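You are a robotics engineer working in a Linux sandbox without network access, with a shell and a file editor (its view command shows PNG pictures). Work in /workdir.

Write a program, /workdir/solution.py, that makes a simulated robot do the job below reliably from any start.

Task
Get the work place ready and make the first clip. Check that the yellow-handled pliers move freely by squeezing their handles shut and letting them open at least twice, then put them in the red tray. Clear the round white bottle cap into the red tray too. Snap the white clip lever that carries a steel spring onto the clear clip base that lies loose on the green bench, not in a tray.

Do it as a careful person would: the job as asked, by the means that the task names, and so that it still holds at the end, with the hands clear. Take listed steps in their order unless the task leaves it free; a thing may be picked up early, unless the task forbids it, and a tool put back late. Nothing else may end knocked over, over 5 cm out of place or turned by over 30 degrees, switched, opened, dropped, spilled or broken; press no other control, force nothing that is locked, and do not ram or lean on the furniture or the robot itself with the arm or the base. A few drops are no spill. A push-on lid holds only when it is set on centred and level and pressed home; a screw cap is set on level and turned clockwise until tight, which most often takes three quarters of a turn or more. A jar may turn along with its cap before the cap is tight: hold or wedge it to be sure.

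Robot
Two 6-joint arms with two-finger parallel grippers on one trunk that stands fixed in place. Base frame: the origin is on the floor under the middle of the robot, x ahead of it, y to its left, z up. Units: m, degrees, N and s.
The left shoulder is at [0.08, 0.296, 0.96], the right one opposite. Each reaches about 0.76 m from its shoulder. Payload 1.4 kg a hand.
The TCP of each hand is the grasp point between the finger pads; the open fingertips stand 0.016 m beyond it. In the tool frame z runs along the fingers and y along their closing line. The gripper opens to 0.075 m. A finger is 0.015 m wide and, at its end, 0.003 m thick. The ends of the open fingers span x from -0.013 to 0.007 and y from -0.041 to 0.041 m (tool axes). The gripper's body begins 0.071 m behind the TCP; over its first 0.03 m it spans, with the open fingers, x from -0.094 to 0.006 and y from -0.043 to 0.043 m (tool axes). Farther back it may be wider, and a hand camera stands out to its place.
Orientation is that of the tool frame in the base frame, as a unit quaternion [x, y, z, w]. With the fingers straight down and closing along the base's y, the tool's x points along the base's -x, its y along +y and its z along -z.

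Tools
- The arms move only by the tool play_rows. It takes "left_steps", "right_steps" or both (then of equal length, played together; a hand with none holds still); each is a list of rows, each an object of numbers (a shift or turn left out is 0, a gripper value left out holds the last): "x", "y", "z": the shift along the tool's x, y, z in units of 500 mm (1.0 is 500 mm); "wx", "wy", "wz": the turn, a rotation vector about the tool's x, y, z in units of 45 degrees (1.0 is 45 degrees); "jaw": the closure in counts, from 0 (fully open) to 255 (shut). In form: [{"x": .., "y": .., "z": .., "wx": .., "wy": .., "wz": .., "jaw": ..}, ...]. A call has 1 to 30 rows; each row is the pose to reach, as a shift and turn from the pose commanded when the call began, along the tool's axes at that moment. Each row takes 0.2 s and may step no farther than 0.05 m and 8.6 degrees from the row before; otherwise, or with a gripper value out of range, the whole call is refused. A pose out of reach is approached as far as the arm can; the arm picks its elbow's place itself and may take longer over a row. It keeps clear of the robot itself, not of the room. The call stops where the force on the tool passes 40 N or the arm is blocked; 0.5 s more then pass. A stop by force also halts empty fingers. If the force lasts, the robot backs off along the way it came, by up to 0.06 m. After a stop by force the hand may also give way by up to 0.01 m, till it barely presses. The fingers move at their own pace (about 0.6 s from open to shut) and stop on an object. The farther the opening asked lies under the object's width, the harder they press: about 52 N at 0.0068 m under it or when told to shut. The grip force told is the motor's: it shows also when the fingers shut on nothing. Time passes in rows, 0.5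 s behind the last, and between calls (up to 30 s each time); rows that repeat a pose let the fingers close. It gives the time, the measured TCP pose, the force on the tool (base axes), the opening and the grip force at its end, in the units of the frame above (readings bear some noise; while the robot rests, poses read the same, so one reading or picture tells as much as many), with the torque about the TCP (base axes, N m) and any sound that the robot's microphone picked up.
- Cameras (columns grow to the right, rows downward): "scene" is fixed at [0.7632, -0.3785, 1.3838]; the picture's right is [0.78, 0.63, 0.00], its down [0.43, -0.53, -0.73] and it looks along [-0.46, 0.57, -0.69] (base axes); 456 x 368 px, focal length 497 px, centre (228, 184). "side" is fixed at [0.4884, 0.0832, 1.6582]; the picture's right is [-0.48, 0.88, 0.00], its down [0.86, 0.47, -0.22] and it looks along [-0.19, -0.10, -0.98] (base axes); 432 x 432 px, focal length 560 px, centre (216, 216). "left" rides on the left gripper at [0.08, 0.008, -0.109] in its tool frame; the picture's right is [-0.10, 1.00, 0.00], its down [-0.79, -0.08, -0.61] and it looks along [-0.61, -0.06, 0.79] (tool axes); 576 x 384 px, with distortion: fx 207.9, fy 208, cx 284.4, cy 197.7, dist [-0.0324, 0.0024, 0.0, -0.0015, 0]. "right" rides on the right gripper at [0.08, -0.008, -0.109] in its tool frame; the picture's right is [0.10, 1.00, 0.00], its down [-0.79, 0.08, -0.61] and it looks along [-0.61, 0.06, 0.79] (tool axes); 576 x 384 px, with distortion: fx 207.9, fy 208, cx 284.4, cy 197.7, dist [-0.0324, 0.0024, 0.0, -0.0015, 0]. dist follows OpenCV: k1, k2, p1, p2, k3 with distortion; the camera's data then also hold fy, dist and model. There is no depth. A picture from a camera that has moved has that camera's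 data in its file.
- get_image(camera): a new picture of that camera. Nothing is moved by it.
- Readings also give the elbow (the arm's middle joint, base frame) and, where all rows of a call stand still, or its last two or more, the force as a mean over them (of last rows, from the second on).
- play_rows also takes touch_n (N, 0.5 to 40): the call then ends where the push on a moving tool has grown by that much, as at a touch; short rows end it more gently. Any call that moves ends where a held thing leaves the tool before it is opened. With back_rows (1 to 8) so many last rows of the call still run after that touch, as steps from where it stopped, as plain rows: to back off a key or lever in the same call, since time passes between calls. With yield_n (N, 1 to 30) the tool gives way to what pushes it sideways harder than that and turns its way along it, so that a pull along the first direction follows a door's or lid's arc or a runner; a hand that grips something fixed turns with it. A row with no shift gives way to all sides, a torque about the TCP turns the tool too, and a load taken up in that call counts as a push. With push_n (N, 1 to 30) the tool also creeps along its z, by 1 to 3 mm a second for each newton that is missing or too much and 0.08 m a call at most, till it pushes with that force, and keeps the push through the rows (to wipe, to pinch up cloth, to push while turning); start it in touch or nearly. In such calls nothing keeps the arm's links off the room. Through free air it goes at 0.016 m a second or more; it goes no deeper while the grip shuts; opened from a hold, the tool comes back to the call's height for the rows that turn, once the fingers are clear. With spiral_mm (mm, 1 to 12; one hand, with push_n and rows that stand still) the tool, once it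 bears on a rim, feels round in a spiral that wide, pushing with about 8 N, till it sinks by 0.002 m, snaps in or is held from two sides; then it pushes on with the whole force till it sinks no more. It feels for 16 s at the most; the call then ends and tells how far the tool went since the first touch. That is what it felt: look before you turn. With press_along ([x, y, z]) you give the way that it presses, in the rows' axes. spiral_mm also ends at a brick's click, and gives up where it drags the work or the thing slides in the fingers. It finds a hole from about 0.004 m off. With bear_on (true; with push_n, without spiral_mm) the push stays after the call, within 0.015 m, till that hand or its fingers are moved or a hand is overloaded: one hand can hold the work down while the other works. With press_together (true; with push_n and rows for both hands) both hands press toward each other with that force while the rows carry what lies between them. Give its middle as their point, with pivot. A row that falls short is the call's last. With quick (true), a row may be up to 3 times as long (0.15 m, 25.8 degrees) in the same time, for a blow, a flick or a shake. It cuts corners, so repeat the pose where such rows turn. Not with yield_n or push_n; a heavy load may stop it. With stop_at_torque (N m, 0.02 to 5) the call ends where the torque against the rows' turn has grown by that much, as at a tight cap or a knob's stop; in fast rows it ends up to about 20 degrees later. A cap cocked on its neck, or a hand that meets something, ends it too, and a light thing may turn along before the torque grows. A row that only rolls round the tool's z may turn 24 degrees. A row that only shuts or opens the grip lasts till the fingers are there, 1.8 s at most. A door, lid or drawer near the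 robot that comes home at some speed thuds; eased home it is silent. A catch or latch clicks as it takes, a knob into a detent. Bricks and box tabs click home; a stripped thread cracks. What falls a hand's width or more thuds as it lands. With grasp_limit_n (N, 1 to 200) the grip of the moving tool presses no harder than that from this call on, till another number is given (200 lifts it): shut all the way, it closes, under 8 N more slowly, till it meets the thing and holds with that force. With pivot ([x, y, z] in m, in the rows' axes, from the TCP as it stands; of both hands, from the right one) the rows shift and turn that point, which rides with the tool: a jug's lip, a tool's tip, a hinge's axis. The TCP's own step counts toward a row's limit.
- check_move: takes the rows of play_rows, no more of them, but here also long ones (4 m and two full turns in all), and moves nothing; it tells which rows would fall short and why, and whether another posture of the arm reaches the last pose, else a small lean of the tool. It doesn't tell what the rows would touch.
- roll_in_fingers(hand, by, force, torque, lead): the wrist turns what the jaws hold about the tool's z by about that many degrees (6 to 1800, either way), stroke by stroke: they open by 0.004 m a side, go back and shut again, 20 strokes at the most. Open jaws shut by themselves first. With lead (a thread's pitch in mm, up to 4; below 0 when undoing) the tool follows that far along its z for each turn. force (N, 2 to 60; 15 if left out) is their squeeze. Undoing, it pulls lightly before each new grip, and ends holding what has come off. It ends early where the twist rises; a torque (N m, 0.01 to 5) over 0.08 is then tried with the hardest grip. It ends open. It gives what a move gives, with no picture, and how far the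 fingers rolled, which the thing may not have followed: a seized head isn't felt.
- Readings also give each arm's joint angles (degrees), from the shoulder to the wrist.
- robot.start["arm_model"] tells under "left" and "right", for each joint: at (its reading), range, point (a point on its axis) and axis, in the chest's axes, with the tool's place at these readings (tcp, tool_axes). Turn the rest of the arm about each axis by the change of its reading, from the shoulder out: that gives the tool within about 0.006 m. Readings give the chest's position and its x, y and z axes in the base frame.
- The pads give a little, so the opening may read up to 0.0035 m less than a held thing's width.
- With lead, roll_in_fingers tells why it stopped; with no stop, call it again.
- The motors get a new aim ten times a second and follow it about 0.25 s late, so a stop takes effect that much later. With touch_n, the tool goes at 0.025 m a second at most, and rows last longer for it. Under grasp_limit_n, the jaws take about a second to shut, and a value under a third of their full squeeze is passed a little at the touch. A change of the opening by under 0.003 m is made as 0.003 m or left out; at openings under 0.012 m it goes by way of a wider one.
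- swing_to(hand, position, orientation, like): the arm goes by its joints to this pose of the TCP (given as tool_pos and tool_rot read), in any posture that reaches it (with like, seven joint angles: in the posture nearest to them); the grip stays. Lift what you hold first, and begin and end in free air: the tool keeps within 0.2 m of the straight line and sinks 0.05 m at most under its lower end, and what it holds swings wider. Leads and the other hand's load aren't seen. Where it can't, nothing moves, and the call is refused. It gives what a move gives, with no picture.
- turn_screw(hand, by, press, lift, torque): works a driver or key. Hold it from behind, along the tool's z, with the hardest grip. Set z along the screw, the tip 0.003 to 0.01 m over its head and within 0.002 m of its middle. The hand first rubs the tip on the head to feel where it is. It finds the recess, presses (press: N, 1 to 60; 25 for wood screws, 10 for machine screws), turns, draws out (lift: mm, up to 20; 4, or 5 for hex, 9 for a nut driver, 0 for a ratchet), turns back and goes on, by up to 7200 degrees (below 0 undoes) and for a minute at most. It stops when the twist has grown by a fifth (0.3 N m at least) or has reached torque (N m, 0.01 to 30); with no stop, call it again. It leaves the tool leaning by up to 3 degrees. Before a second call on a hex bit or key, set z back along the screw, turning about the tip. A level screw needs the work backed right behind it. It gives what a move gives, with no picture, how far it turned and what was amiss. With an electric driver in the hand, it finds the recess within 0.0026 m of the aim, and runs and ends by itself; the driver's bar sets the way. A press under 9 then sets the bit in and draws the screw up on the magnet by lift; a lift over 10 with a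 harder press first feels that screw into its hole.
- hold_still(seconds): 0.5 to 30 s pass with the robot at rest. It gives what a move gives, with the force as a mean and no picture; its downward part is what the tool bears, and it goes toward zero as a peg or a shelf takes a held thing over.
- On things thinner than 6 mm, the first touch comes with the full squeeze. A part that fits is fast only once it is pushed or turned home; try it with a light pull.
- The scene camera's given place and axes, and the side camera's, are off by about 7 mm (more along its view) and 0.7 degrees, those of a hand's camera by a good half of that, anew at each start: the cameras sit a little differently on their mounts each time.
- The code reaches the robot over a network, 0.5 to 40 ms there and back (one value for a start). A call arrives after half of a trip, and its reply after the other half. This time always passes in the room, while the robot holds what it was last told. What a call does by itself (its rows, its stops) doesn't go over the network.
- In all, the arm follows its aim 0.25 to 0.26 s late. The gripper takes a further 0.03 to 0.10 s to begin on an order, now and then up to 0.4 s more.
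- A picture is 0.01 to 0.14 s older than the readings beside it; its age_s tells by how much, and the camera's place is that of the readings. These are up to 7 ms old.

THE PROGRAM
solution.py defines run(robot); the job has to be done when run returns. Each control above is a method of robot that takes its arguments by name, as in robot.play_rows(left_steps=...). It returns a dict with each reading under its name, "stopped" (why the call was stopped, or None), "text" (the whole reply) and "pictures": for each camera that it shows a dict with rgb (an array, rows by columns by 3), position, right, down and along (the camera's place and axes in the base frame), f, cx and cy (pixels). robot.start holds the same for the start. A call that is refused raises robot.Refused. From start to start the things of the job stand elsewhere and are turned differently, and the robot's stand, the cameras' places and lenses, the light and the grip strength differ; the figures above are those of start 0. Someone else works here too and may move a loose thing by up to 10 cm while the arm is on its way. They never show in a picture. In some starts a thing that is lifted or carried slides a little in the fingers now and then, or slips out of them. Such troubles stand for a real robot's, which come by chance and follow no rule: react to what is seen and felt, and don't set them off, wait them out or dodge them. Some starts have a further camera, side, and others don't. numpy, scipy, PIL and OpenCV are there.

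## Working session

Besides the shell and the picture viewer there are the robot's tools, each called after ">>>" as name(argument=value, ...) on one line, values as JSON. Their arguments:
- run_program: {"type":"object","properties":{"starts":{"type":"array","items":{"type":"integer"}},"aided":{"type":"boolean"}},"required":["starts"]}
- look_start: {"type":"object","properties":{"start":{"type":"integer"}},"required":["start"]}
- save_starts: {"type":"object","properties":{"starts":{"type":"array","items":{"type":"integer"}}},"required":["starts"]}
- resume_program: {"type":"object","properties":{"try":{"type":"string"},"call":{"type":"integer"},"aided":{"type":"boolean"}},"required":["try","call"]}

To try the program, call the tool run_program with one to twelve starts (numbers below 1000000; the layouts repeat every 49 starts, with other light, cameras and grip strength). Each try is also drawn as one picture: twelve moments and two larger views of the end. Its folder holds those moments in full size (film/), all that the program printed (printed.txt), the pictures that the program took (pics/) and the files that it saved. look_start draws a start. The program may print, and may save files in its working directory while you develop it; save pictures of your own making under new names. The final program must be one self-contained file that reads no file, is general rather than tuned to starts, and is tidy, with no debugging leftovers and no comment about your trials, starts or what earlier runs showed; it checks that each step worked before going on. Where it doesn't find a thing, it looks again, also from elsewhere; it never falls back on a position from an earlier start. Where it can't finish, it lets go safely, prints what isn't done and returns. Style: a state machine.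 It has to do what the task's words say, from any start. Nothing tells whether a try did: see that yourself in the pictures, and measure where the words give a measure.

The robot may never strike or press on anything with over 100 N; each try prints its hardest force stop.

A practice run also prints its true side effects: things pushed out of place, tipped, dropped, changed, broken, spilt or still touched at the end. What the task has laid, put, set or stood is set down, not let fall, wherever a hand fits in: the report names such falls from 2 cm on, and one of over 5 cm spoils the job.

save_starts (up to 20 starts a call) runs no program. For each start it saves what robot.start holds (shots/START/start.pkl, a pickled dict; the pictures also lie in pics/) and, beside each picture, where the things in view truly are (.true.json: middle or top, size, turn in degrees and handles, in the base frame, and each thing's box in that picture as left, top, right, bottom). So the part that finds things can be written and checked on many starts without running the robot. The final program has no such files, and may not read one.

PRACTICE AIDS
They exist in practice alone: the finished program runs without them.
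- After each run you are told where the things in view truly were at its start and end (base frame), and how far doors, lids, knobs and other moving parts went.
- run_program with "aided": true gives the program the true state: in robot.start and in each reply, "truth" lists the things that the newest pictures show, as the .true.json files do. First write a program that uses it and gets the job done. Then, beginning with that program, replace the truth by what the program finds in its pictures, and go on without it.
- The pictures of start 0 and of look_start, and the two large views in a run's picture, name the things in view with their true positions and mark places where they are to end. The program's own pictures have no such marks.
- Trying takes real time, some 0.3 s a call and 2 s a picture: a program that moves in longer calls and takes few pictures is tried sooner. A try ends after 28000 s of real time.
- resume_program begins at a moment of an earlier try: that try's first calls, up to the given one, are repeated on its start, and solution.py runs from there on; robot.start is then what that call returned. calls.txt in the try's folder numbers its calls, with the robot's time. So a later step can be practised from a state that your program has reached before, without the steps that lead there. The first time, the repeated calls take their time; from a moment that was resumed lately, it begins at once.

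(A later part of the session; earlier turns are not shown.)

>>> run_program(starts=[1034,1035,1041,1042,1043,1044,1045,1046,1047,1048,1049,1050])

```text
start 1034: the program ran to its end; ended at 291 s after 233 calls; force stops 0; side effects: none; picture: runs/058_start1034/film.png
truly, at the start (base frame, m): pliers handle middle [0.43, -0.075, 0.755], turned to -0.0 degrees (shut 0.0, open 18.0); long-nose pliers middle [0.404, -0.078, 0.755], turned -71.0 degrees; reject tray top [0.595, -0.167, 0.754], turned 57.0 degrees; white bottle cap middle [0.644, -0.08, 0.755], turned -136.0 degrees; clear clip base middle [0.385, 0.147, 0.753], turned 89.0 degrees; sprung white clip lever middle [0.451, 0.126, 0.754], turned -135.0 degrees; press lever middle [0.312, 0.496, 0.911], turned to -0.0 degrees (shut 0.0, open 42.0); small blue basket middle [0.583, 0.336, 0.801], turned 151.0 degrees; clip thumb lever middle [0.637, 0.038, 0.758], turned to -0.0 degrees (shut 0.0, open 8.0); finished spring clip middle [0.634, 0.037, 0.757], turned -159.0 degrees; red reject tray middle [0.595, -0.167, 0.764], turned 57.0 degrees; clip thumb lever middle [0.673, 0.072, 0.758], turned to -0.0 degrees (shut 0.0, open 8.0); finished spring clip middle [0.671, 0.07, 0.757], turned -132.0 degrees; spring press middle [0.316, 0.5, 0.789], turned 135.0 degrees; clip thumb lever middle [0.671, 0.004, 0.758], turned to -0.0 degrees (shut 0.0, open 8.0); finished spring clip middle [0.669, 0.002, 0.757], turned -127.0 degrees
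truly, at the end (base frame, m): pliers handle middle [0.598, -0.154, 0.772], turned to -0.0 degrees (shut 0.0, open 18.0); long-nose pliers middle [0.619, -0.168, 0.772], turned 71.0 degrees; reject tray top [0.592, -0.167, 0.754], turned 58.0 degrees; white bottle cap middle [0.572, -0.172, 0.759], turned 145.0 degrees; clear clip base middle [0.373, 0.151, 0.753], turned 120.0 degrees; press lever middle [0.312, 0.496, 0.911], turned to -0.0 degrees (shut 0.0, open 42.0); sprung white clip lever middle [0.374, 0.149, 0.754], turned 120.0 degrees; steel clip spring middle [0.377, 0.144, 0.754], turned 120.0 degrees; spring press middle [0.316, 0.5, 0.789], turned 135.0 degrees; small blue basket middle [0.583, 0.336, 0.801], turned 151.0 degrees
truly, parts that move: pliers handle turns from 0 (shut) to 18 (open) degrees: -0 at the start, -0 to 18.5 on the way, -0 at the end; press lever turns from 0 (shut) to 42 (open) degrees: -0 at the start, -0 to -0 on the way, -0 at the end; clip thumb lever turns from 0 (shut) to 8 (open) degrees: -0 at the start, -0 to -0 on the way, -0 at the end; clip thumb lever turns from 0 (shut) to 8 (open) degrees: -0 at the start, -0 to -0 on the way, -0 at the end; clip thumb lever turns from 0 (shut) to 8 (open) degrees: -0 at the start, -0 to -0 on the way, -0 at the end; clip thumb lever turns from 0 (shut) to 8 (open) degrees: -0 at the start, -0 to -0 on the way, -0 at the end; clip thumb lever turns from 0 (shut) to 8 (open) degrees: -0 at the start, -0 to -0 on the way, -0 at the end; clip thumb lever turns from 0 (shut) to 8 (open) degrees: -0 at the start, -0 to -0 on the way, -0 at the end
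The job is done.

start 1035: the program ran to its end; ended at 526 s after 406 calls; force stops 0; side effects: none; picture: runs/058_start1035/film.png
truly, at the start (base frame, m): pliers handle middle [0.44, -0.047, 0.755], turned to -0.0 degrees (shut 0.0, open 18.0); long-nose pliers middle [0.425, -0.026, 0.755], turned -131.0 degrees; reject tray top [0.564, -0.206, 0.754], turned 151.0 degrees; white bottle cap middle [0.596, -0.091, 0.755], turned -43.0 degrees; clear clip base middle [0.511, 0.016, 0.753], turned 58.0 degrees; sprung white clip lever middle [0.416, 0.09, 0.754], turned -135.0 degrees; red reject tray middle [0.564, -0.206, 0.764], turned 151.0 degrees; small blue basket middle [0.548, 0.301, 0.801], turned 151.0 degrees; clip thumb lever middle [0.601, 0.003, 0.758], turned to -0.0 degrees (shut 0.0, open 8.0); finished spring clip middle [0.599, 0.001, 0.757], turned -159.0 degrees; clip thumb lever middle [0.638, 0.036, 0.758], turned to -0.0 degrees (shut 0.0, open 8.0); finished spring clip middle [0.636, 0.034, 0.757], turned -132.0 degrees; clip thumb lever middle [0.635, -0.031, 0.758], turned to -0.0 degrees (shut 0.0, open 8.0); yellow parts tray middle [0.653, -0.012, 0.759], turned 135.0 degrees; spring press middle [0.281, 0.465, 0.789], turned 135.0 degrees; clip thumb lever middle [0.67, 0.004, 0.758], turned to -0.0 degrees (shut 0.0, open 8.0)
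truly, at the end (base frame, m): pliers handle middle [0.554, -0.206, 0.77], turned to -0.0 degrees (shut 0.0, open 18.0); long-nose pliers middle [0.564, -0.183, 0.772], turned 172.0 degrees; reject tray top [0.566, -0.207, 0.754], turned 152.0 degrees; white bottle cap middle [0.579, -0.232, 0.759], turned -126.0 degrees; clear clip base middle [0.384, 0.022, 0.753], turned 59.0 degrees; small blue basket middle [0.548, 0.301, 0.801], turned 151.0 degrees; spring press middle [0.281, 0.465, 0.789], turned 135.0 degrees; red reject tray middle [0.566, -0.207, 0.764], turned 152.0 degrees
truly, parts that move: pliers handle turns from 0 (shut) to 18 (open) degrees: -0 at the start, -0 to 18.5 on the way, -0 at the end; clip thumb lever turns from 0 (shut) to 8 (open) degrees: -0 at the start, -0 to -0 on the way, -0 at the end; clip thumb lever turns from 0 (shut) to 8 (open) degrees: -0 at the start, -0 to -0 on the way, -0 at the end; clip thumb lever turns from 0 (shut) to 8 (open) degrees: -0 at the start, -0 to -0 on the way, -0 at the end; clip thumb lever turns from 0 (shut) to 8 (open) degrees: -0 at the start, -0 to -0 on the way, -0 at the end; clip thumb lever turns from 0 (shut) to 8 (open) degrees: -0 at the start, -0 to -0 on the way, -0 at the end; press lever turns from 0 (shut) to 42 (open) degrees: -0 at the start, -0 to -0 on the way, -0 at the end; clip thumb lever turns from 0 (shut) to 8 (open) degrees: -0 at the start, -0 to -0 on the way, -0 at the end
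Setback in putting the cap in the tray: right arm: a pose was out of reach
Setback in putting the cap in the tray: right arm: a pose was out of reach
The job is done.

start 1041: the program ran to its end; ended at 373 s after 347 calls; force stops 0; side effects: none; picture: runs/058_start1041/film.png
truly, at the start (base frame, m): pliers handle middle [0.393, 0.017, 0.755], turned to -0.0 degrees (shut 0.0, open 18.0); long-nose pliers middle [0.375, -0.001, 0.755], turned -31.0 degrees; reject tray top [0.51, -0.087, 0.754], turned -106.0 degrees; white bottle cap middle [0.559, -0.177, 0.755], turned 159.0 degrees; clear clip base middle [0.444, 0.022, 0.753], turned 159.0 degrees; red reject tray middle [0.51, -0.087, 0.764], turned -106.0 degrees; sprung white clip lever middle [0.416, 0.09, 0.754], turned -135.0 degrees; clip thumb lever middle [0.601, 0.003, 0.758], turned to -0.0 degrees (shut 0.0, open 8.0); press lever middle [0.277, 0.461, 0.911], turned to -0.0 degrees (shut 0.0, open 42.0); clip thumb lever middle [0.635, -0.031, 0.758], turned to -0.0 degrees (shut 0.0, open 8.0); clip thumb lever middle [0.666, -0.062, 0.758], turned to -0.0 degrees (shut 0.0, open 8.0); yellow parts tray middle [0.653, -0.012, 0.759], turned 135.0 degrees; clip thumb lever middle [0.638, 0.036, 0.758], turned to -0.0 degrees (shut 0.0, open 8.0); finished spring clip middle [0.636, 0.034, 0.757], turned -132.0 degrees; small blue basket middle [0.548, 0.301, 0.801], turned 151.0 degrees; clip thumb lever middle [0.67, 0.004, 0.758], turned to -0.0 degrees (shut 0.0, open 8.0)
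truly, at the end (base frame, m): pliers handle middle [0.494, -0.066, 0.773], turned to -0.0 degrees (shut 0.0, open 18.0); long-nose pliers middle [0.512, -0.083, 0.77], turned 60.0 degrees; reject tray top [0.509, -0.088, 0.754], turned -105.0 degrees; white bottle cap middle [0.515, -0.117, 0.759], turned 119.0 degrees; clear clip base middle [0.391, 0.028, 0.753], turned 63.0 degrees; press lever middle [0.277, 0.461, 0.911], turned to -0.0 degrees (shut 0.0, open 42.0); small blue basket middle [0.548, 0.301, 0.801], turned 151.0 degrees; spring press middle [0.281, 0.465, 0.789], turned 135.0 degrees
truly, parts that move: pliers handle turns from 0 (shut) to 18 (open) degrees: -0 at the start, -0 to 18.5 on the way, -0 at the end; clip thumb lever turns from 0 (shut) to 8 (open) degrees: -0 at the start, -0 to -0 on the way, -0 at the end; press lever turns from 0 (shut) to 42 (open) degrees: -0 at the start, -0 to -0 on the way, -0 at the end; clip thumb lever turns from 0 (shut) to 8 (open) degrees: -0 at the start, -0 to -0 on the way, -0 at the end; clip thumb lever turns from 0 (shut) to 8 (open) degrees: -0 at the start, -0 to -0 on the way, -0 at the end; clip thumb lever turns from 0 (shut) to 8 (open) degrees: -0 at the start, -0 to -0 on the way, -0 at the end; clip thumb lever turns from 0 (shut) to 8 (open) degrees: -0 at the start, -0 to -0 on the way, -0 at the end; clip thumb lever turns from 0 (shut) to 8 (open) degrees: -0 at the start, -0 to -0 on the way, -0 at the end
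The job is done.

start 1042: the program ran to its end; ended at 451 s after 457 calls; force stops 0; side effects: none; picture: runs/058_start1042/film.png
truly, at the start (base frame, m): pliers handle middle [0.461, 0.03, 0.755], turned to -0.0 degrees (shut 0.0, open 18.0); long-nose pliers middle [0.436, 0.023, 0.755], turned -61.0 degrees; reject tray top [0.513, -0.103, 0.754], turned -127.0 degrees; white bottle cap middle [0.575, 0.036, 0.755], turned 6.0 degrees; clear clip base middle [0.557, 0.103, 0.753], turned 79.0 degrees; sprung white clip lever middle [0.522, 0.126, 0.754], turned -135.0 degrees; press lever middle [0.383, 0.496, 0.911], turned to -0.0 degrees (shut 0.0, open 42.0); red reject tray middle [0.513, -0.103, 0.764], turned -127.0 degrees; spring press middle [0.387, 0.5, 0.789], turned 135.0 degrees; small blue basket middle [0.654, 0.336, 0.801], turned 151.0 degrees
truly, at the end (base frame, m): pliers handle middle [0.507, -0.114, 0.771], turned to -0.0 degrees (shut 0.0, open 18.0); long-nose pliers middle [0.486, -0.1, 0.772], turned -109.0 degrees; reject tray top [0.513, -0.103, 0.754], turned -127.0 degrees; white bottle cap middle [0.541, -0.09, 0.759], turned -15.0 degrees; clear clip base middle [0.464, 0.103, 0.753], turned 60.0 degrees; spring press middle [0.387, 0.5, 0.789], turned 135.0 degrees; sprung white clip lever middle [0.463, 0.1, 0.754], turned 58.0 degrees; steel clip spring middle [0.46, 0.096, 0.754], turned 58.0 degrees
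truly, parts that move: pliers handle turns from 0 (shut) to 18 (open) degrees: -0 at the start, -0 to 18.5 on the way, -0 at the end; press lever turns from 0 (shut) to 42 (open) degrees: -0 at the start, -0 to -0 on the way, -0 at the end; clip thumb lever turns from 0 (shut) to 8 (open) degrees: -0 at the start, -0 to -0 on the way, -0 at the end; clip thumb lever turns from 0 (shut) to 8 (open) degrees: -0 at the start, -0 to -0 on the way, -0 at the end; clip thumb lever turns from 0 (shut) to 8 (open) degrees: -0 at the start, -0 to -0 on the way, -0 at the end; clip thumb lever turns from 0 (shut) to 8 (open) degrees: -0 at the start, -0 to -0 on the way, -0 at the end; clip thumb lever turns from 0 (shut) to 8 (open) degrees: -0 at the start, -0 to -0 on the way, -0 at the end; clip thumb lever turns from 0 (shut) to 8 (open) degrees: -0 at the start, -0 to -0 on the way, -0 at the end
The job is done.

start 1043: the program ran to its end; ended at 500 s after 581 calls; force stops 0; side effects: none; picture: runs/058_start1043/film.png
truly, at the start (base frame, m): pliers handle middle [0.436, 0.111, 0.755], turned to -0.0 degrees (shut 0.0, open 18.0); long-nose pliers middle [0.461, 0.116, 0.755], turned 115.0 degrees; reject tray top [0.432, -0.061, 0.754], turned 20.0 degrees; white bottle cap middle [0.55, -0.108, 0.755], turned -66.0 degrees; clear clip base middle [0.557, -0.007, 0.753], turned 156.0 degrees; red reject tray middle [0.432, -0.061, 0.764], turned 20.0 degrees; sprung white clip lever middle [0.608, 0.17, 0.754], turned -180.0 degrees; clip thumb lever middle [0.677, -0.114, 0.758], turned to -0.0 degrees (shut 0.0, open 8.0); clip thumb lever middle [0.677, -0.071, 0.758], turned to -0.0 degrees (shut 0.0, open 8.0)
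truly, at the end (base frame, m): pliers handle middle [0.441, -0.05, 0.77], turned to -0.0 degrees (shut 0.0, open 18.0); long-nose pliers middle [0.452, -0.074, 0.772], turned 39.0 degrees; reject tray top [0.433, -0.059, 0.754], turned 18.0 degrees; white bottle cap middle [0.414, -0.051, 0.759], turned -67.0 degrees; clear clip base middle [0.421, 0.046, 0.753], turned 60.0 degrees
truly, parts that move: pliers handle turns from 0 (shut) to 18 (open) degrees: -0 at the start, -0 to 18.5 on the way, -0 at the end; clip thumb lever turns from 0 (shut) to 8 (open) degrees: -0 at the start, -0 to -0 on the way, -0 at the end; clip thumb lever turns from 0 (shut) to 8 (open) degrees: -0 at the start, -0 to -0 on the way, -0 at the end; clip thumb lever turns from 0 (shut) to 8 (open) degrees: -0 at the start, -0 to -0 on the way, -0 at the end; clip thumb lever turns from 0 (shut) to 8 (open) degrees: -0 at the start, -0 to -0 on the way, -0 at the end; clip thumb lever turns from 0 (shut) to 8 (open) degrees: -0 at the start, -0 to -0 on the way, -0 at the end; clip thumb lever turns from 0 (shut) to 8 (open) degrees: -0 at the start, -0 to -0 on the way, -0 at the end
The job is done.

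start 1044: the program ran to its end; ended at 561 s after 575 calls; force stops 0; side effects: none; picture: runs/058_start1044/film.png
truly, at the start (base frame, m): pliers handle middle [0.396, 0.026, 0.755], turned to -0.0 degrees (shut 0.0, open 18.0); long-nose pliers middle [0.371, 0.019, 0.755], turned -62.0 degrees; reject tray top [0.42, -0.154, 0.754], turned -95.0 degrees; white bottle cap middle [0.609, -0.135, 0.755], turned 53.0 degrees; clear clip base middle [0.529, -0.067, 0.753], turned -179.0 degrees; red reject tray middle [0.42, -0.154, 0.764], turned -95.0 degrees; sprung white clip lever middle [0.416, 0.09, 0.754], turned -135.0 degrees; press lever middle [0.277, 0.461, 0.911], turned to -0.0 degrees (shut 0.0, open 42.0); small blue basket middle [0.548, 0.301, 0.801], turned 151.0 degrees; clip thumb lever middle [0.601, 0.003, 0.758], turned to -0.0 degrees (shut 0.0, open 8.0); clip thumb lever middle [0.635, -0.031, 0.758], turned to -0.0 degrees (shut 0.0, open 8.0); spring press middle [0.281, 0.465, 0.789], turned 135.0 degrees; clip thumb lever middle [0.666, -0.062, 0.758], turned to -0.0 degrees (shut 0.0, open 8.0); yellow parts tray middle [0.653, -0.012, 0.759], turned 135.0 degrees; clip thumb lever middle [0.638, 0.036, 0.758], turned to -0.0 degrees (shut 0.0, open 8.0); clip thumb lever middle [0.67, 0.004, 0.758], turned to -0.0 degrees (shut 0.0, open 8.0)
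truly, at the end (base frame, m): pliers handle middle [0.417, -0.142, 0.771], turned to -0.0 degrees (shut 0.0, open 18.0); long-nose pliers middle [0.443, -0.143, 0.772], turned 102.0 degrees; reject tray top [0.42, -0.154, 0.754], turned -95.0 degrees; white bottle cap middle [0.405, -0.17, 0.759], turned 102.0 degrees; clear clip base middle [0.382, 0.017, 0.753], turned 165.0 degrees; press lever middle [0.277, 0.461, 0.911], turned to -0.0 degrees (shut 0.0, open 42.0); small blue basket middle [0.548, 0.301, 0.801], turned 151.0 degrees; spring press middle [0.281, 0.465, 0.789], turned 135.0 degrees; red reject tray middle [0.42, -0.154, 0.764], turned -95.0 degrees
truly, parts that move: pliers handle turns from 0 (shut) to 18 (open) degrees: -0 at the start, -0 to 18.5 on the way, -0 at the end; press lever turns from 0 (shut) to 42 (open) degrees: -0 at the start, -0 to -0 on the way, -0 at the end; clip thumb lever turns from 0 (shut) to 8 (open) degrees: -0 at the start, -0 to -0 on the way, -0 at the end; clip thumb lever turns from 0 (shut) to 8 (open) degrees: -0 at the start, -0 to -0 on the way, -0 at the end; clip thumb lever turns from 0 (shut) to 8 (open) degrees: -0 at the start, -0 to -0 on the way, -0 at the end; clip thumb lever turns from 0 (shut) to 8 (open) degrees: -0 at the start, -0 to -0 on the way, -0 at the end; clip thumb lever turns from 0 (shut) to 8 (open) degrees: -0 at the start, -0 to -0 on the way, -0 at the end; clip thumb lever turns from 0 (shut) to 8 (open) degrees: -0 at the start, -0 to -0 on the way, -0 at the end
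Setback in putting the cap in the tray: no cap at the expected place
The job is done.

start 1045: the program ran to its end; ended at 416 s after 434 calls; force stops 0; side effects: none; picture: runs/058_start1045/film.png
truly, at the start (base frame, m): pliers handle middle [0.455, -0.024, 0.755], turned to -0.0 degrees (shut 0.0, open 18.0); long-nose pliers middle [0.476, -0.009, 0.755], turned 139.0 degrees; reject tray top [0.661, -0.177, 0.754], turned 16.0 degrees; white bottle cap middle [0.542, -0.084, 0.755], turned -39.0 degrees; clear clip base middle [0.601, 0.067, 0.753], turned -73.0 degrees; sprung white clip lever middle [0.522, 0.126, 0.754], turned -135.0 degrees; press lever middle [0.383, 0.496, 0.911], turned to -0.0 degrees (shut 0.0, open 42.0); red reject tray middle [0.661, -0.177, 0.764], turned 16.0 degrees; spring press middle [0.387, 0.5, 0.789], turned 135.0 degrees; small blue basket middle [0.654, 0.336, 0.801], turned 151.0 degrees
truly, at the end (base frame, m): pliers handle middle [0.678, -0.169, 0.772], turned to -0.0 degrees (shut 0.0, open 18.0); long-nose pliers middle [0.683, -0.194, 0.772], turned 27.0 degrees; reject tray top [0.662, -0.173, 0.754], turned 14.0 degrees; white bottle cap middle [0.659, -0.163, 0.759], turned -19.0 degrees; clear clip base middle [0.432, 0.074, 0.753], turned 57.0 degrees; press lever middle [0.383, 0.496, 0.911], turned to -0.0 degrees (shut 0.0, open 42.0); spring press middle [0.387, 0.5, 0.789], turned 135.0 degrees
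truly, parts that move: pliers handle turns from 0 (shut) to 18 (open) degrees: -0 at the start, -0 to 18.5 on the way, -0 at the end; press lever turns from 0 (shut) to 42 (open) degrees: -0 at the start, -0 to -0 on the way, -0 at the end; clip thumb lever turns from 0 (shut) to 8 (open) degrees: -0 at the start, -0 to -0 on the way, -0 at the end; clip thumb lever turns from 0 (shut) to 8 (open) degrees: -0 at the start, -0 to -0 on the way, -0 at the end; clip thumb lever turns from 0 (shut) to 8 (open) degrees: -0 at the start, -0 to -0 on the way, -0 at the end; clip thumb lever turns from 0 (shut) to 8 (open) degrees: -0 at the start, -0 to -0 on the way, -0 at the end; clip thumb lever turns from 0 (shut) to 8 (open) degrees: -0 at the start, -0 to -0 on the way, -0 at the end; clip thumb lever turns from 0 (shut) to 8 (open) degrees: -0 at the start, -0 to -0 on the way, -0 at the end
The job is done.

start 1046: the program ran to its end; ended at 317 s after 247 calls; force stops 0; side effects: none; picture: runs/058_start1046/film.png
truly, at the start (base frame, m): pliers handle middle [0.324, -0.052, 0.755], turned to -0.0 degrees (shut 0.0, open 18.0); long-nose pliers middle [0.333, -0.028, 0.755], turned 173.0 degrees; reject tray top [0.439, -0.124, 0.754], turned -75.0 degrees; white bottle cap middle [0.585, -0.105, 0.755], turned -146.0 degrees; clear clip base middle [0.386, 0.065, 0.753], turned 39.0 degrees; sprung white clip lever middle [0.416, 0.09, 0.754], turned -135.0 degrees; red reject tray middle [0.439, -0.124, 0.764], turned -75.0 degrees; clip thumb lever middle [0.601, 0.003, 0.758], turned to -0.0 degrees (shut 0.0, open 8.0); finished spring clip middle [0.599, 0.001, 0.757], turned -159.0 degrees; press lever middle [0.277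, 0.461, 0.911], turned to -0.0 degrees (shut 0.0, open 42.0); small blue basket middle [0.548, 0.301, 0.801], turned 151.0 degrees; clip thumb lever middle [0.638, 0.036, 0.758], turned to -0.0 degrees (shut 0.0, open 8.0); clip thumb lever middle [0.635, -0.031, 0.758], turned to -0.0 degrees (shut 0.0, open 8.0); finished spring clip middle [0.634, -0.034, 0.757], turned -127.0 degrees
truly, at the end (base frame, m): pliers handle middle [0.431, -0.115, 0.77], turned to -0.0 degrees (shut 0.0, open 18.0); long-nose pliers middle [0.455, -0.106, 0.772], turned 125.0 degrees; reject tray top [0.439, -0.124, 0.754], turned -75.0 degrees; white bottle cap middle [0.433, -0.15, 0.759], turned -125.0 degrees; clear clip base middle [0.365, 0.079, 0.753], turned 121.0 degrees; press lever middle [0.277, 0.461, 0.911], turned to -0.0 degrees (shut 0.0, open 42.0); small blue basket middle [0.548, 0.301, 0.801], turned 151.0 degrees; spring press middle [0.281, 0.465, 0.789], turned 135.0 degrees; red reject tray middle [0.439, -0.124, 0.764], turned -75.0 degrees; sprung white clip lever middle [0.367, 0.077, 0.754], turned 120.0 degrees; steel clip spring middle [0.369, 0.072, 0.754], turned 120.0 degrees
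truly, parts that move: pliers handle turns from 0 (shut) to 18 (open) degrees: -0 at the start, -0 to 18.5 on the way, -0 at the end; clip thumb lever turns from 0 (shut) to 8 (open) degrees: -0 at the start, -0 to -0 on the way, -0 at the end; press lever turns from 0 (shut) to 42 (open) degrees: -0 at the start, -0 to -0 on the way, -0 at the end; clip thumb lever turns from 0 (shut) to 8 (open) degrees: -0 at the start, -0 to -0 on the way, -0 at the end; clip thumb lever turns from 0 (shut) to 8 (open) degrees: -0 at the start, -0 to -0 on the way, -0 at the end; clip thumb lever turns from 0 (shut) to 8 (open) degrees: -0 at the start, -0 to -0 on the way, -0 at the end; clip thumb lever turns from 0 (shut) to 8 (open) degrees: -0 at the start, -0 to -0 on the way, -0 at the end; clip thumb lever turns from 0 (shut) to 8 (open) degrees: -0 at the start, -0 to -0 on the way, -0 at the end
The job is done.

start 1047: the program ran to its end; ended at 551 s after 340 calls; force stops 0; side effects: lever tipped; picture: runs/058_start1047/film.png
truly, at the start (base frame, m): pliers handle middle [0.363, 0.037, 0.755], turned to -0.0 degrees (shut 0.0, open 18.0); long-nose pliers middle [0.389, 0.035, 0.755], turned 100.0 degrees; reject tray top [0.505, -0.15, 0.754], turned -109.0 degrees; white bottle cap middle [0.558, 0.001, 0.755], turned -121.0 degrees; clear clip base middle [0.406, 0.192, 0.753], turned -63.0 degrees; sprung white clip lever middle [0.416, 0.161, 0.754], turned -135.0 degrees; red reject tray middle [0.505, -0.15, 0.764], turned -109.0 degrees; clip thumb lever middle [0.601, 0.073, 0.758], turned to -0.0 degrees (shut 0.0, open 8.0); small blue basket middle [0.548, 0.371, 0.801], turned 151.0 degrees; clip thumb lever middle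 [0.638, 0.107, 0.758], turned to -0.0 degrees (shut 0.0, open 8.0); clip thumb lever middle [0.635, 0.039, 0.758], turned to -0.0 degrees (shut 0.0, open 8.0); yellow parts tray middle [0.653, 0.059, 0.759], turned 135.0 degrees; press lever middle [0.277, 0.531, 0.911], turned to -0.0 degrees (shut 0.0, open 42.0); clip thumb lever middle [0.67, 0.075, 0.758], turned to -0.0 degrees (shut 0.0, open 8.0); clip thumb lever middle [0.666, 0.009, 0.758], turned to -0.0 degrees (shut 0.0, open 8.0)
truly, at the end (base frame, m): pliers handle middle [0.503, -0.163, 0.771], turned to -0.0 degrees (shut 0.0, open 18.0); long-nose pliers middle [0.478, -0.156, 0.772], turned -91.0 degrees; reject tray top [0.505, -0.15, 0.754], turned -109.0 degrees; white bottle cap middle [0.533, -0.133, 0.759], turned -122.0 degrees; clear clip base middle [0.377, 0.098, 0.753], turned 59.0 degrees; press lever middle [0.277, 0.531, 0.911], turned to -0.0 degrees (shut 0.0, open 42.0); small blue basket middle [0.548, 0.371, 0.801], turned 151.0 degrees; sprung white clip lever middle [0.425, 0.158, 0.759], turned -136.0 degrees; spring press middle [0.281, 0.536, 0.789], turned 135.0 degrees; red reject tray middle [0.505, -0.15, 0.764], turned -109.0 degrees
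truly, parts that move: pliers handle turns from 0 (shut) to 18 (open) degrees: -0 at the start, -0 to 18.5 on the way, -0 at the end; clip thumb lever turns from 0 (shut) to 8 (open) degrees: -0 at the start, -0 to -0 on the way, -0 at the end; clip thumb lever turns from 0 (shut) to 8 (open) degrees: -0 at the start, -0 to -0 on the way, -0 at the end; clip thumb lever turns from 0 (shut) to 8 (open) degrees: -0 at the start, -0 to -0 on the way, -0 at the end; press lever turns from 0 (shut) to 42 (open) degrees: -0 at the start, -0 to -0 on the way, -0 at the end; clip thumb lever turns from 0 (shut) to 8 (open) degrees: -0 at the start, -0 to -0 on the way, -0 at the end; clip thumb lever turns from 0 (shut) to 8 (open) degrees: -0 at the start, -0 to -0 on the way, -0 at the end; clip thumb lever turns from 0 (shut) to 8 (open) degrees: -0 at the start, -0 to -0 on the way, -0 at the end
Setback in putting the pliers in the tray: no pliers at the expected place
Setback in putting the pliers in the tray: right arm: the pliers slipped out of the fingers
Setback in snapping the lever onto the base: the fingers missed the lever
Setback in snapping the lever onto the base: no lever at the expected place
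Setback in snapping the lever onto the base: no lever at the expected place
Setback in snapping the lever onto the base: no lever at the expected place
Setback in snapping the lever onto the base: no lever at the expected place
Setback in snapping the lever onto the base: no camera shows the lever
Setback in snapping the lever onto the base: no camera shows the lever
Not done: snapping the lever onto the base

start 1048: the program ran to its end; ended at 421 s after 342 calls; force stops 0; side effects: none; picture: runs/058_start1048/film.png
truly, at the start (base frame, m): pliers handle middle [0.407, 0.108, 0.755], turned to -0.0 degrees (shut 0.0, open 18.0); long-nose pliers middle [0.407, 0.082, 0.755], turned 14.0 degrees; reject tray top [0.596, -0.086, 0.754], turned 123.0 degrees; white bottle cap middle [0.628, 0.003, 0.755], turned -43.0 degrees; clear clip base middle [0.584, 0.05, 0.753], turned 17.0 degrees; sprung white clip lever middle [0.486, 0.161, 0.754], turned -135.0 degrees; red reject tray middle [0.596, -0.086, 0.764], turned 123.0 degrees; press lever middle [0.347, 0.531, 0.911], turned to -0.0 degrees (shut 0.0, open 42.0); clip thumb lever middle [0.672, 0.073, 0.758], turned to -0.0 degrees (shut 0.0, open 8.0); small blue basket middle [0.619, 0.371, 0.801], turned 151.0 degrees
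truly, at the end (base frame, m): pliers handle middle [0.624, -0.098, 0.774], turned to -0.0 degrees (shut 0.0, open 18.0); long-nose pliers middle [0.603, -0.112, 0.774], turned -42.0 degrees; reject tray top [0.598, -0.087, 0.754], turned 123.0 degrees; white bottle cap middle [0.602, -0.058, 0.759], turned 79.0 degrees; clear clip base middle [0.448, 0.07, 0.753], turned 59.0 degrees; press lever middle [0.347, 0.531, 0.911], turned to -0.0 degrees (shut 0.0, open 42.0); spring press middle [0.352, 0.536, 0.789], turned 135.0 degrees; small blue basket middle [0.619, 0.371, 0.801], turned 151.0 degrees
truly, parts that move: pliers handle turns from 0 (shut) to 18 (open) degrees: -0 at the start, -0 to 18.5 on the way, -0 at the end; press lever turns from 0 (shut) to 42 (open) degrees: -0 at the start, -0 to -0 on the way, -0 at the end; clip thumb lever turns from 0 (shut) to 8 (open) degrees: -0 at the start, -0 to -0 on the way, -0 at the end; clip thumb lever turns from 0 (shut) to 8 (open) degrees: -0 at the start, -0 to -0 on the way, -0 at the end; clip thumb lever turns from 0 (shut) to 8 (open) degrees: -0 at the start, -0 to -0 on the way, -0 at the end; clip thumb lever turns from 0 (shut) to 8 (open) degrees: -0 at the start, -0 to -0 on the way, -0 at the end; clip thumb lever turns from 0 (shut) to 8 (open) degrees: -0 at the start, -0 to -0 on the way, -0 at the end; clip thumb lever turns from 0 (shut) to 8 (open) degrees: -0 at the start, -0 to -0 on the way, -0 at the end
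Setback in putting the pliers in the tray: left arm: the pliers slipped out of the fingers
Setback in putting the cap in the tray: the cap did not come to rest at the right height
The job is done.

start 1049: the program ran to its end; ended at 341 s after 256 calls; force stops 0; side effects: none; picture: runs/058_start1049/film.png
truly, at the start (base frame, m): pliers handle middle [0.331, 0.074, 0.755], turned to -0.0 degrees (shut 0.0, open 18.0); long-nose pliers middle [0.305, 0.068, 0.755], turned -63.0 degrees; reject tray top [0.503, -0.116, 0.754], turned 52.0 degrees; white bottle cap middle [0.48, 0.066, 0.755], turned -169.0 degrees; clear clip base middle [0.399, 0.138, 0.753], turned 64.0 degrees; sprung white clip lever middle [0.416, 0.161, 0.754], turned -135.0 degrees; small blue basket middle [0.548, 0.371, 0.801], turned 151.0 degrees; press lever middle [0.277, 0.531, 0.911], turned to -0.0 degrees (shut 0.0, open 42.0); clip thumb lever middle [0.601, 0.073, 0.758], turned to -0.0 degrees (shut 0.0, open 8.0); red reject tray middle [0.503, -0.116, 0.764], turned 52.0 degrees; clip thumb lever middle [0.638, 0.107, 0.758], turned to -0.0 degrees (shut 0.0, open 8.0); spring press middle [0.281, 0.536, 0.789], turned 135.0 degrees; clip thumb lever middle [0.635, 0.039, 0.758], turned to -0.0 degrees (shut 0.0, open 8.0); finished spring clip middle [0.634, 0.037, 0.757], turned -127.0 degrees; yellow parts tray middle [0.653, 0.059, 0.759], turned 135.0 degrees; clip thumb lever middle [0.67, 0.075, 0.758], turned to -0.0 degrees (shut 0.0, open 8.0)
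truly, at the end (base frame, m): pliers handle middle [0.494, -0.133, 0.773], turned to -0.0 degrees (shut 0.0, open 18.0); long-nose pliers middle [0.474, -0.116, 0.773], turned -115.0 degrees; reject tray top [0.503, -0.116, 0.754], turned 52.0 degrees; white bottle cap middle [0.536, -0.107, 0.759], turned -173.0 degrees; clear clip base middle [0.371, 0.125, 0.753], turned 119.0 degrees; press lever middle [0.277, 0.531, 0.911], turned to -0.0 degrees (shut 0.0, open 42.0); small blue basket middle [0.548, 0.371, 0.801], turned 151.0 degrees; sprung white clip lever middle [0.373, 0.123, 0.754], turned 118.0 degrees; steel clip spring middle [0.375, 0.118, 0.754], turned 118.0 degrees; spring press middle [0.281, 0.536, 0.789], turned 135.0 degrees
truly, parts that move: pliers handle turns from 0 (shut) to 18 (open) degrees: -0 at the start, -0 to 18.5 on the way, -0 at the end; press lever turns from 0 (shut) to 42 (open) degrees: -0 at the start, -0 to -0 on the way, -0 at the end; clip thumb lever turns from 0 (shut) to 8 (open) degrees: -0 at the start, -0 to -0 on the way, -0 at the end; clip thumb lever turns from 0 (shut) to 8 (open) degrees: -0 at the start, -0 to -0 on the way, -0 at the end; clip thumb lever turns from 0 (shut) to 8 (open) degrees: -0 at the start, -0 to -0 on the way, -0 at the end; clip thumb lever turns from 0 (shut) to 8 (open) degrees: -0 at the start, -0 to -0 on the way, -0 at the end; clip thumb lever turns from 0 (shut) to 8 (open) degrees: -0 at the start, -0 to -0 on the way, -0 at the end; clip thumb lever turns from 0 (shut) to 8 (open) degrees: -0 at the start, -0 to -0 on the way, -0 at the end
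Setback in snapping the lever onto the base: no base at the expected place
The job is done.

start 1050: the program ran to its end; ended at 322 s after 256 calls; force stops 0; side effects: none; picture: runs/058_start1050/film.png
truly, at the start (base frame, m): pliers handle middle [0.328, -0.047, 0.755], turned to -0.0 degrees (shut 0.0, open 18.0); long-nose pliers middle [0.346, -0.03, 0.755], turned 147.0 degrees; reject tray top [0.506, -0.204, 0.754], turned -47.0 degrees; white bottle cap middle [0.561, -0.015, 0.755], turned 148.0 degrees; clear clip base middle [0.491, -0.067, 0.753], turned -180.0 degrees; red reject tray middle [0.506, -0.204, 0.764], turned -47.0 degrees; sprung white clip lever middle [0.451, 0.126, 0.754], turned -135.0 degrees; clip thumb lever middle [0.637, 0.038, 0.758], turned to -0.0 degrees (shut 0.0, open 8.0); press lever middle [0.312, 0.496, 0.911], turned to -0.0 degrees (shut 0.0, open 42.0)
truly, at the end (base frame, m): pliers handle middle [0.517, -0.21, 0.771], turned to -0.0 degrees (shut 0.0, open 18.0); long-nose pliers middle [0.499, -0.228, 0.772], turned -28.0 degrees; reject tray top [0.506, -0.204, 0.754], turned -47.0 degrees; white bottle cap middle [0.5, -0.174, 0.759], turned -132.0 degrees; clear clip base middle [0.399, 0.019, 0.753], turned 119.0 degrees; small blue basket middle [0.583, 0.336, 0.801], turned 151.0 degrees; red reject tray middle [0.506, -0.204, 0.764], turned -47.0 degrees
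truly, parts that move: pliers handle turns from 0 (shut) to 18 (open) degrees: -0 at the start, -0 to 18.5 on the way, -0 at the end; clip thumb lever turns from 0 (shut) to 8 (open) degrees: -0 at the start, -0 to -0 on the way, -0 at the end; press lever turns from 0 (shut) to 42 (open) degrees: -0 at the start, -0 to -0 on the way, -0 at the end; clip thumb lever turns from 0 (shut) to 8 (open) degrees: -0 at the start, -0 to -0 on the way, -0 at the end; clip thumb lever turns from 0 (shut) to 8 (open) degrees: -0 at the start, -0 to -0 on the way, -0 at the end; clip thumb lever turns from 0 (shut) to 8 (open) degrees: -0 at the start, -0 to -0 on the way, -0 at the end; clip thumb lever turns from 0 (shut) to 8 (open) degrees: -0 at the start, -0 to -0 on the way, -0 at the end; clip thumb lever turns from 0 (shut) to 8 (open) degrees: -0 at the start, -0 to -0 on the way, -0 at the end
The job is done.
```

```bash
cd /workdir && ls runs/058_start1047/film runs/058_start1047/pics | tr '\n' ' ' | sed 's/[0-9]*_[a-z]*\.json //g'; python - <<'E'
import glob,cv2,numpy as np
tiles=[]
for s in (1034,1035,1041,1042,1043,1044,1045,1046,1047,1048,1049,1050):
    d='runs/058_start%d'%s
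    f=sorted(x for x in glob.glob(d+'/pics/*.png') if x.endswith(('left.png','right.png')))[-1]
    im=cv2.imread(f)[130:290,190:390]
    im=cv2.resize(im,None,fx=1.6,fy=1.6,interpolation=cv2.INTER_CUBIC)
    film=cv2.imread(d+'/film.png')[600:1000,72:568]
    film=cv2.resize(film[140:400],(320,168),interpolation=cv2.INTER_AREA)
    t=np.vstack([im,film]); cv2.putText(t,str(s),(4,18),0,0.6,(0,255,255),2); tiles.append(t)
cv2.imwrite('/tmp/ends058.png',np.vstack([np.hstack(tiles[i:i+4]) for i in (0,4,8)]))
E
```

```text
runs/058_start1047/film: 00_0s.png 01_24s.png 02_59s.png 03_86s.png 04_111s.png 05_142s.png 06_219s.png 07_272s.png 08_339s.png 09_401s.png 10_518s.png 11_551s.png  runs/058_start1047/pics: 000_left.png 000_right.png 000_scene.png 000_side.png 001_side.png 002_scene.png 008_left.png 010_left.png 017_right.png 019_right.png 025_left.png 027_left.png 029_left.png 036_left.png 042_left.png 058_left.png 064_right.png 066_right.png 072_left.png 078_right.png 080_right.png 083_right.png 091_right.png 096_right.png 113_left.png 118_right.png 121_right.png 123_right.png 130_right.png 139_right.png 146_right.png 165_right.png 168_right.png 170_right.png 172_right.png 178_right.png 181_right.png 189_right.png 203_right.png 208_left.png 210_left.png 212_left.png 219_left.png 224_left.png 241_left.png 244_left.png 246_left.png 248_left.png 254_left.png 261_left.png 273_left.png 276_left.png 281_right.png 283_right.png 287_side.png 288_scene.png 290_left.png 293_left.png 295_left.png 301_right.png 303_right.png 306_side.png 307_scene.png 309_left.png 312_left.png 314_left.png 320_right.png 322_right.png 325_side.png 326_scene.png 328_left.png 331_left.png 333_left.png 339_right.png 341_right.png 344_side.png 345_scene.png 347_left.png 350_left.png 352_left.png 357_right.png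 360_right.png 363_side.png 364_scene.png 367_left.png 369_left.png 374_right.png 376_right.png 380_side.png 381_scene.png 
```

View /tmp/ends058.png

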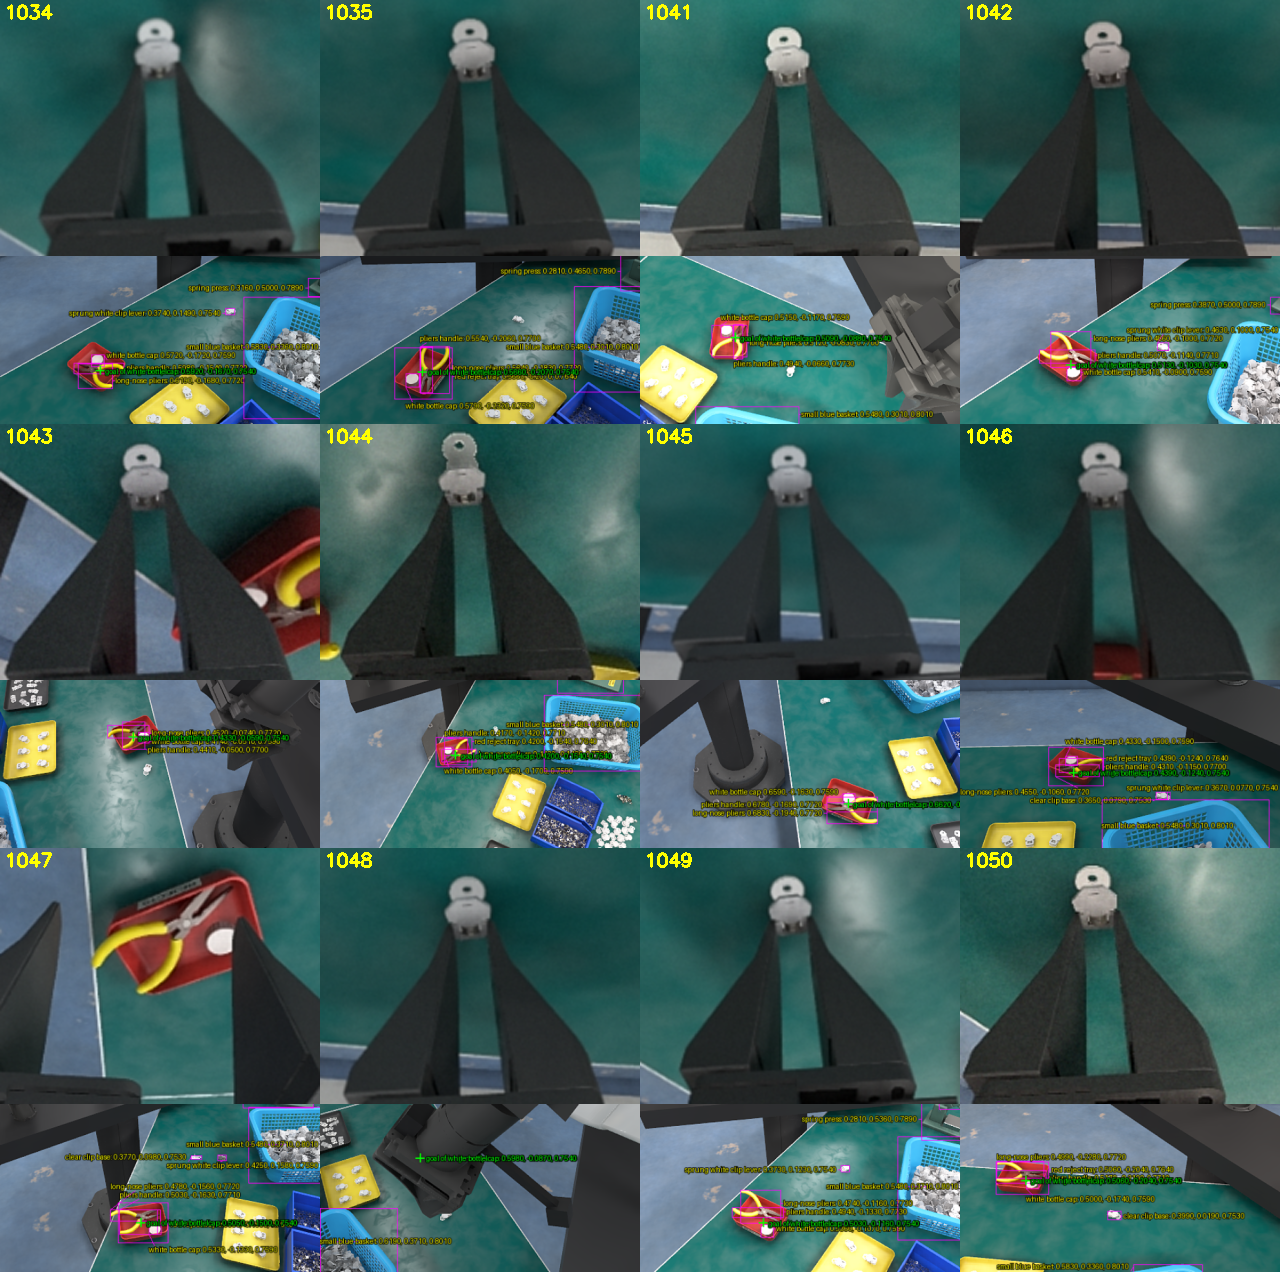

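View /workdir/runs/058_start1047/film.png

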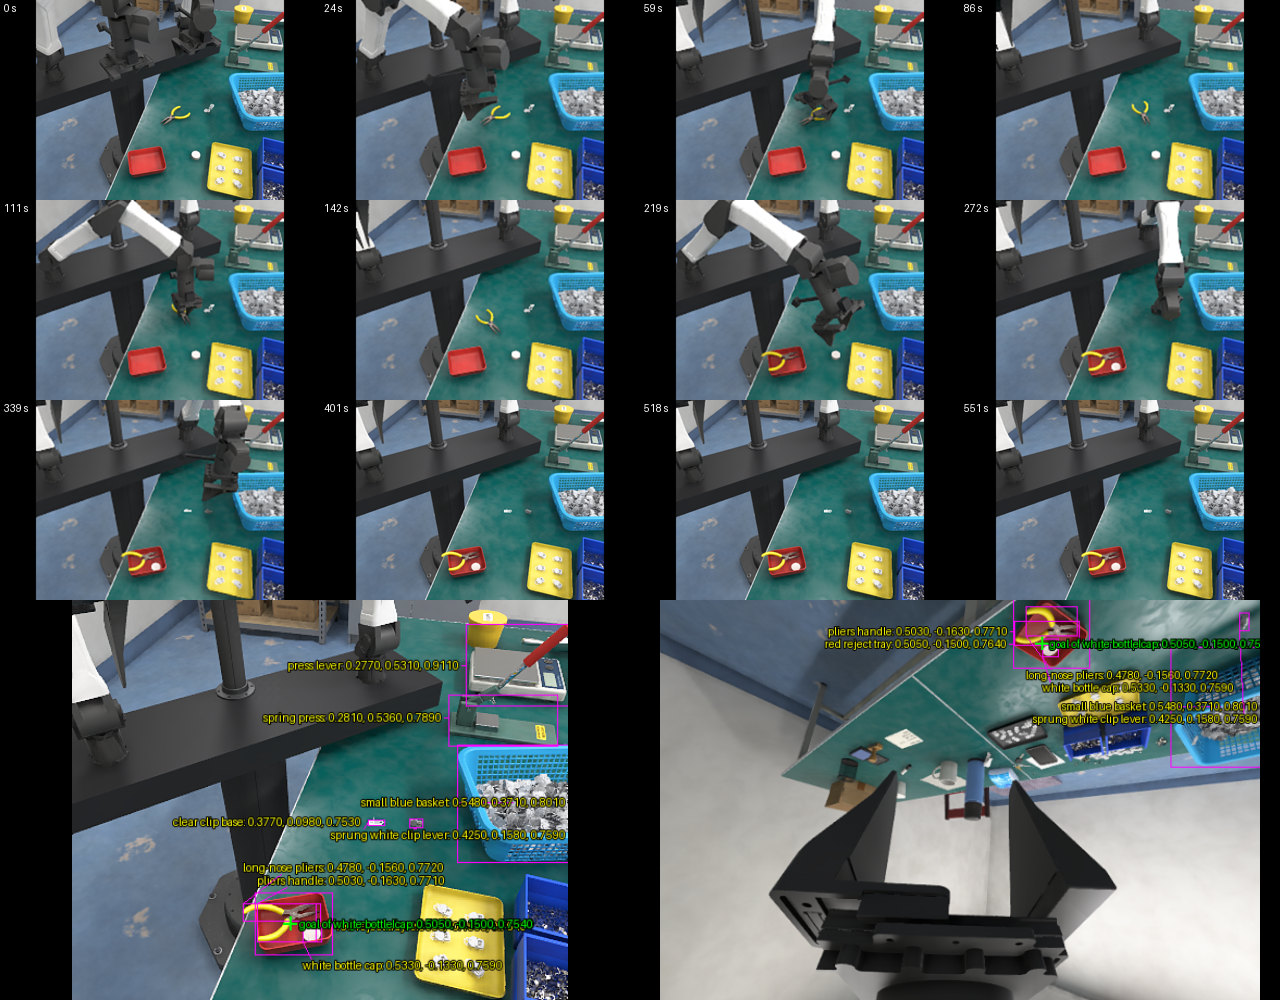

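```bash
cd /workdir && ls runs/058_start1044/pics/*.png | tail -6; ls runs/058_start1044/film; tail -22 runs/058_start1044/calls.txt | tr '\n' ';'; echo; tail -22 runs/058_start1043/calls.txt | tr '\n' ';'; python - <<'E'
import glob,cv2,numpy as np,json
rows=[]
for s in (1044,1050):
    d='runs/058_start%d'%s
    fs=sorted(x for x in glob.glob(d+'/pics/*.png') if x.endswith(('left.png','right.png')))[-4:]
    r=[]
    for f in fs:
        im=cv2.imread(f)[125:205,245:309]
        im=cv2.resize(im,None,fx=5,fy=5,interpolation=cv2.INTER_CUBIC); cv2.putText(im,'%d %s'%(s,f.split('/')[-1][:3]),(4,18),0,0.6,(0,255,255),2); r.append(im)
        print(f,np.round(json.load(open(f[:-3]+'json'))['position'],4))
    rows.append(np.hstack(r))
cv2.imwrite('/tmp/c1044.png',np.vstack(rows))
r=[]
for n in ('244','246','248','254','261','273'):
    im=cv2.imread('runs/058_start1047/pics/%s_left.png'%n)[90:250,200:360]
    im=cv2.resize(im,None,fx=2.6,fy=2.6,interpolation=cv2.INTER_CUBIC); cv2.putText(im,n,(4,18),0,0.6,(0,255,255),2); r.append(im)
cv2.imwrite('/tmp/c1047.png',np.vstack([np.hstack(r[:3]),np.hstack(r[3:])]))
E
sed -n 205,240p runs/058_start1047/calls.txt | tr '\n' ';'
```

```text
runs/058_start1044/pics/580_left.png
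runs/058_start1044/pics/582_left.png
runs/058_start1044/pics/584_left.png
runs/058_start1044/pics/586_left.png
runs/058_start1044/pics/588_left.png
runs/058_start1044/pics/606_left.png
00_0s.png
01_23s.png
02_43s.png
03_68s.png
04_95s.png
05_155s.png
06_212s.png
07_262s.png
08_326s.png
09_402s.png
10_471s.png
11_561s.png
554 537.9 s play_rows;555 538.6 s play_rows;556 539.3 s play_rows;557 540.0 s play_rows;558 540.7 s play_rows;559 541.8 s play_rows;560 543.1 s play_rows;561 544.2 s play_rows;562 545.3 s play_rows;563 546.4 s play_rows;564 547.5 s play_rows;565 548.6 s play_rows;566 549.9 s play_rows;567 549.9 s get_image;568 551.2 s play_rows;569 552.3 s play_rows;570 553.0 s play_rows;571 553.7 s play_rows;572 555.0 s play_rows;573 556.7 s play_rows;574 558.2 s play_rows;575 561.1 s play_rows;
560 476.3 s play_rows;561 477.1 s play_rows;562 477.8 s play_rows;563 478.6 s play_rows;564 479.3 s play_rows;565 480.0 s play_rows;566 480.8 s play_rows;567 481.9 s play_rows;568 483.0 s play_rows;569 484.1 s play_rows;570 485.3 s play_rows;571 486.4 s play_rows;572 487.8 s play_rows;573 487.8 s get_image;574 488.6 s play_rows;575 489.9 s play_rows;576 490.9 s play_rows;577 491.6 s play_rows;578 492.9 s play_rows;579 494.7 s play_rows;580 496.2 s play_rows;581 500.1 s play_rows;runs/058_start1044/pics/584_left.png [0.3042 0.0482 0.8689]
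runs/058_start1044/pics/586_left.png [0.3041 0.0481 0.8688]
runs/058_start1044/pics/588_left.png [0.3041 0.0477 0.869 ]
runs/058_start1044/pics/606_left.png [0.3073 0.0473 0.8704]
runs/058_start1050/pics/258_left.png [0.3662 0.1104 0.8671]
runs/058_start1050/pics/260_left.png [0.3652 0.111  0.8679]
runs/058_start1050/pics/262_left.png [0.3655 0.1108 0.8677]
runs/058_start1050/pics/278_left.png [0.3656 0.1089 0.8723]
205 293.7 s play_rows;206 295.4 s play_rows;207 296.8 s play_rows;208 298.1 s play_rows;209 298.1 s get_image;210 301.8 s play_rows;211 301.8 s get_image;212 303.3 s play_rows;213 303.3 s get_image;214 305.0 s play_rows;215 305.0 s get_image;216 306.4 s play_rows;217 307.1 s play_rows;218 308.8 s play_rows;219 309.7 s play_rows;220 310.4 s play_rows;221 310.4 s get_image;222 311.5 s play_rows;223 312.2 s play_rows;224 313.0 s play_rows;225 313.7 s play_rows;226 314.4 s play_rows;227 315.1 s play_rows;228 315.1 s get_image;229 316.3 s play_rows;230 317.0 s play_rows;231 317.7 s play_rows;232 324.0 s play_rows;233 324.9 s play_rows;234 325.7 s play_rows;235 327.4 s play_rows;236 329.1 s play_rows;237 330.4 s play_rows;238 333.8 s play_rows;239 333.8 s get_image;240 339.3 s play_rows;
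```

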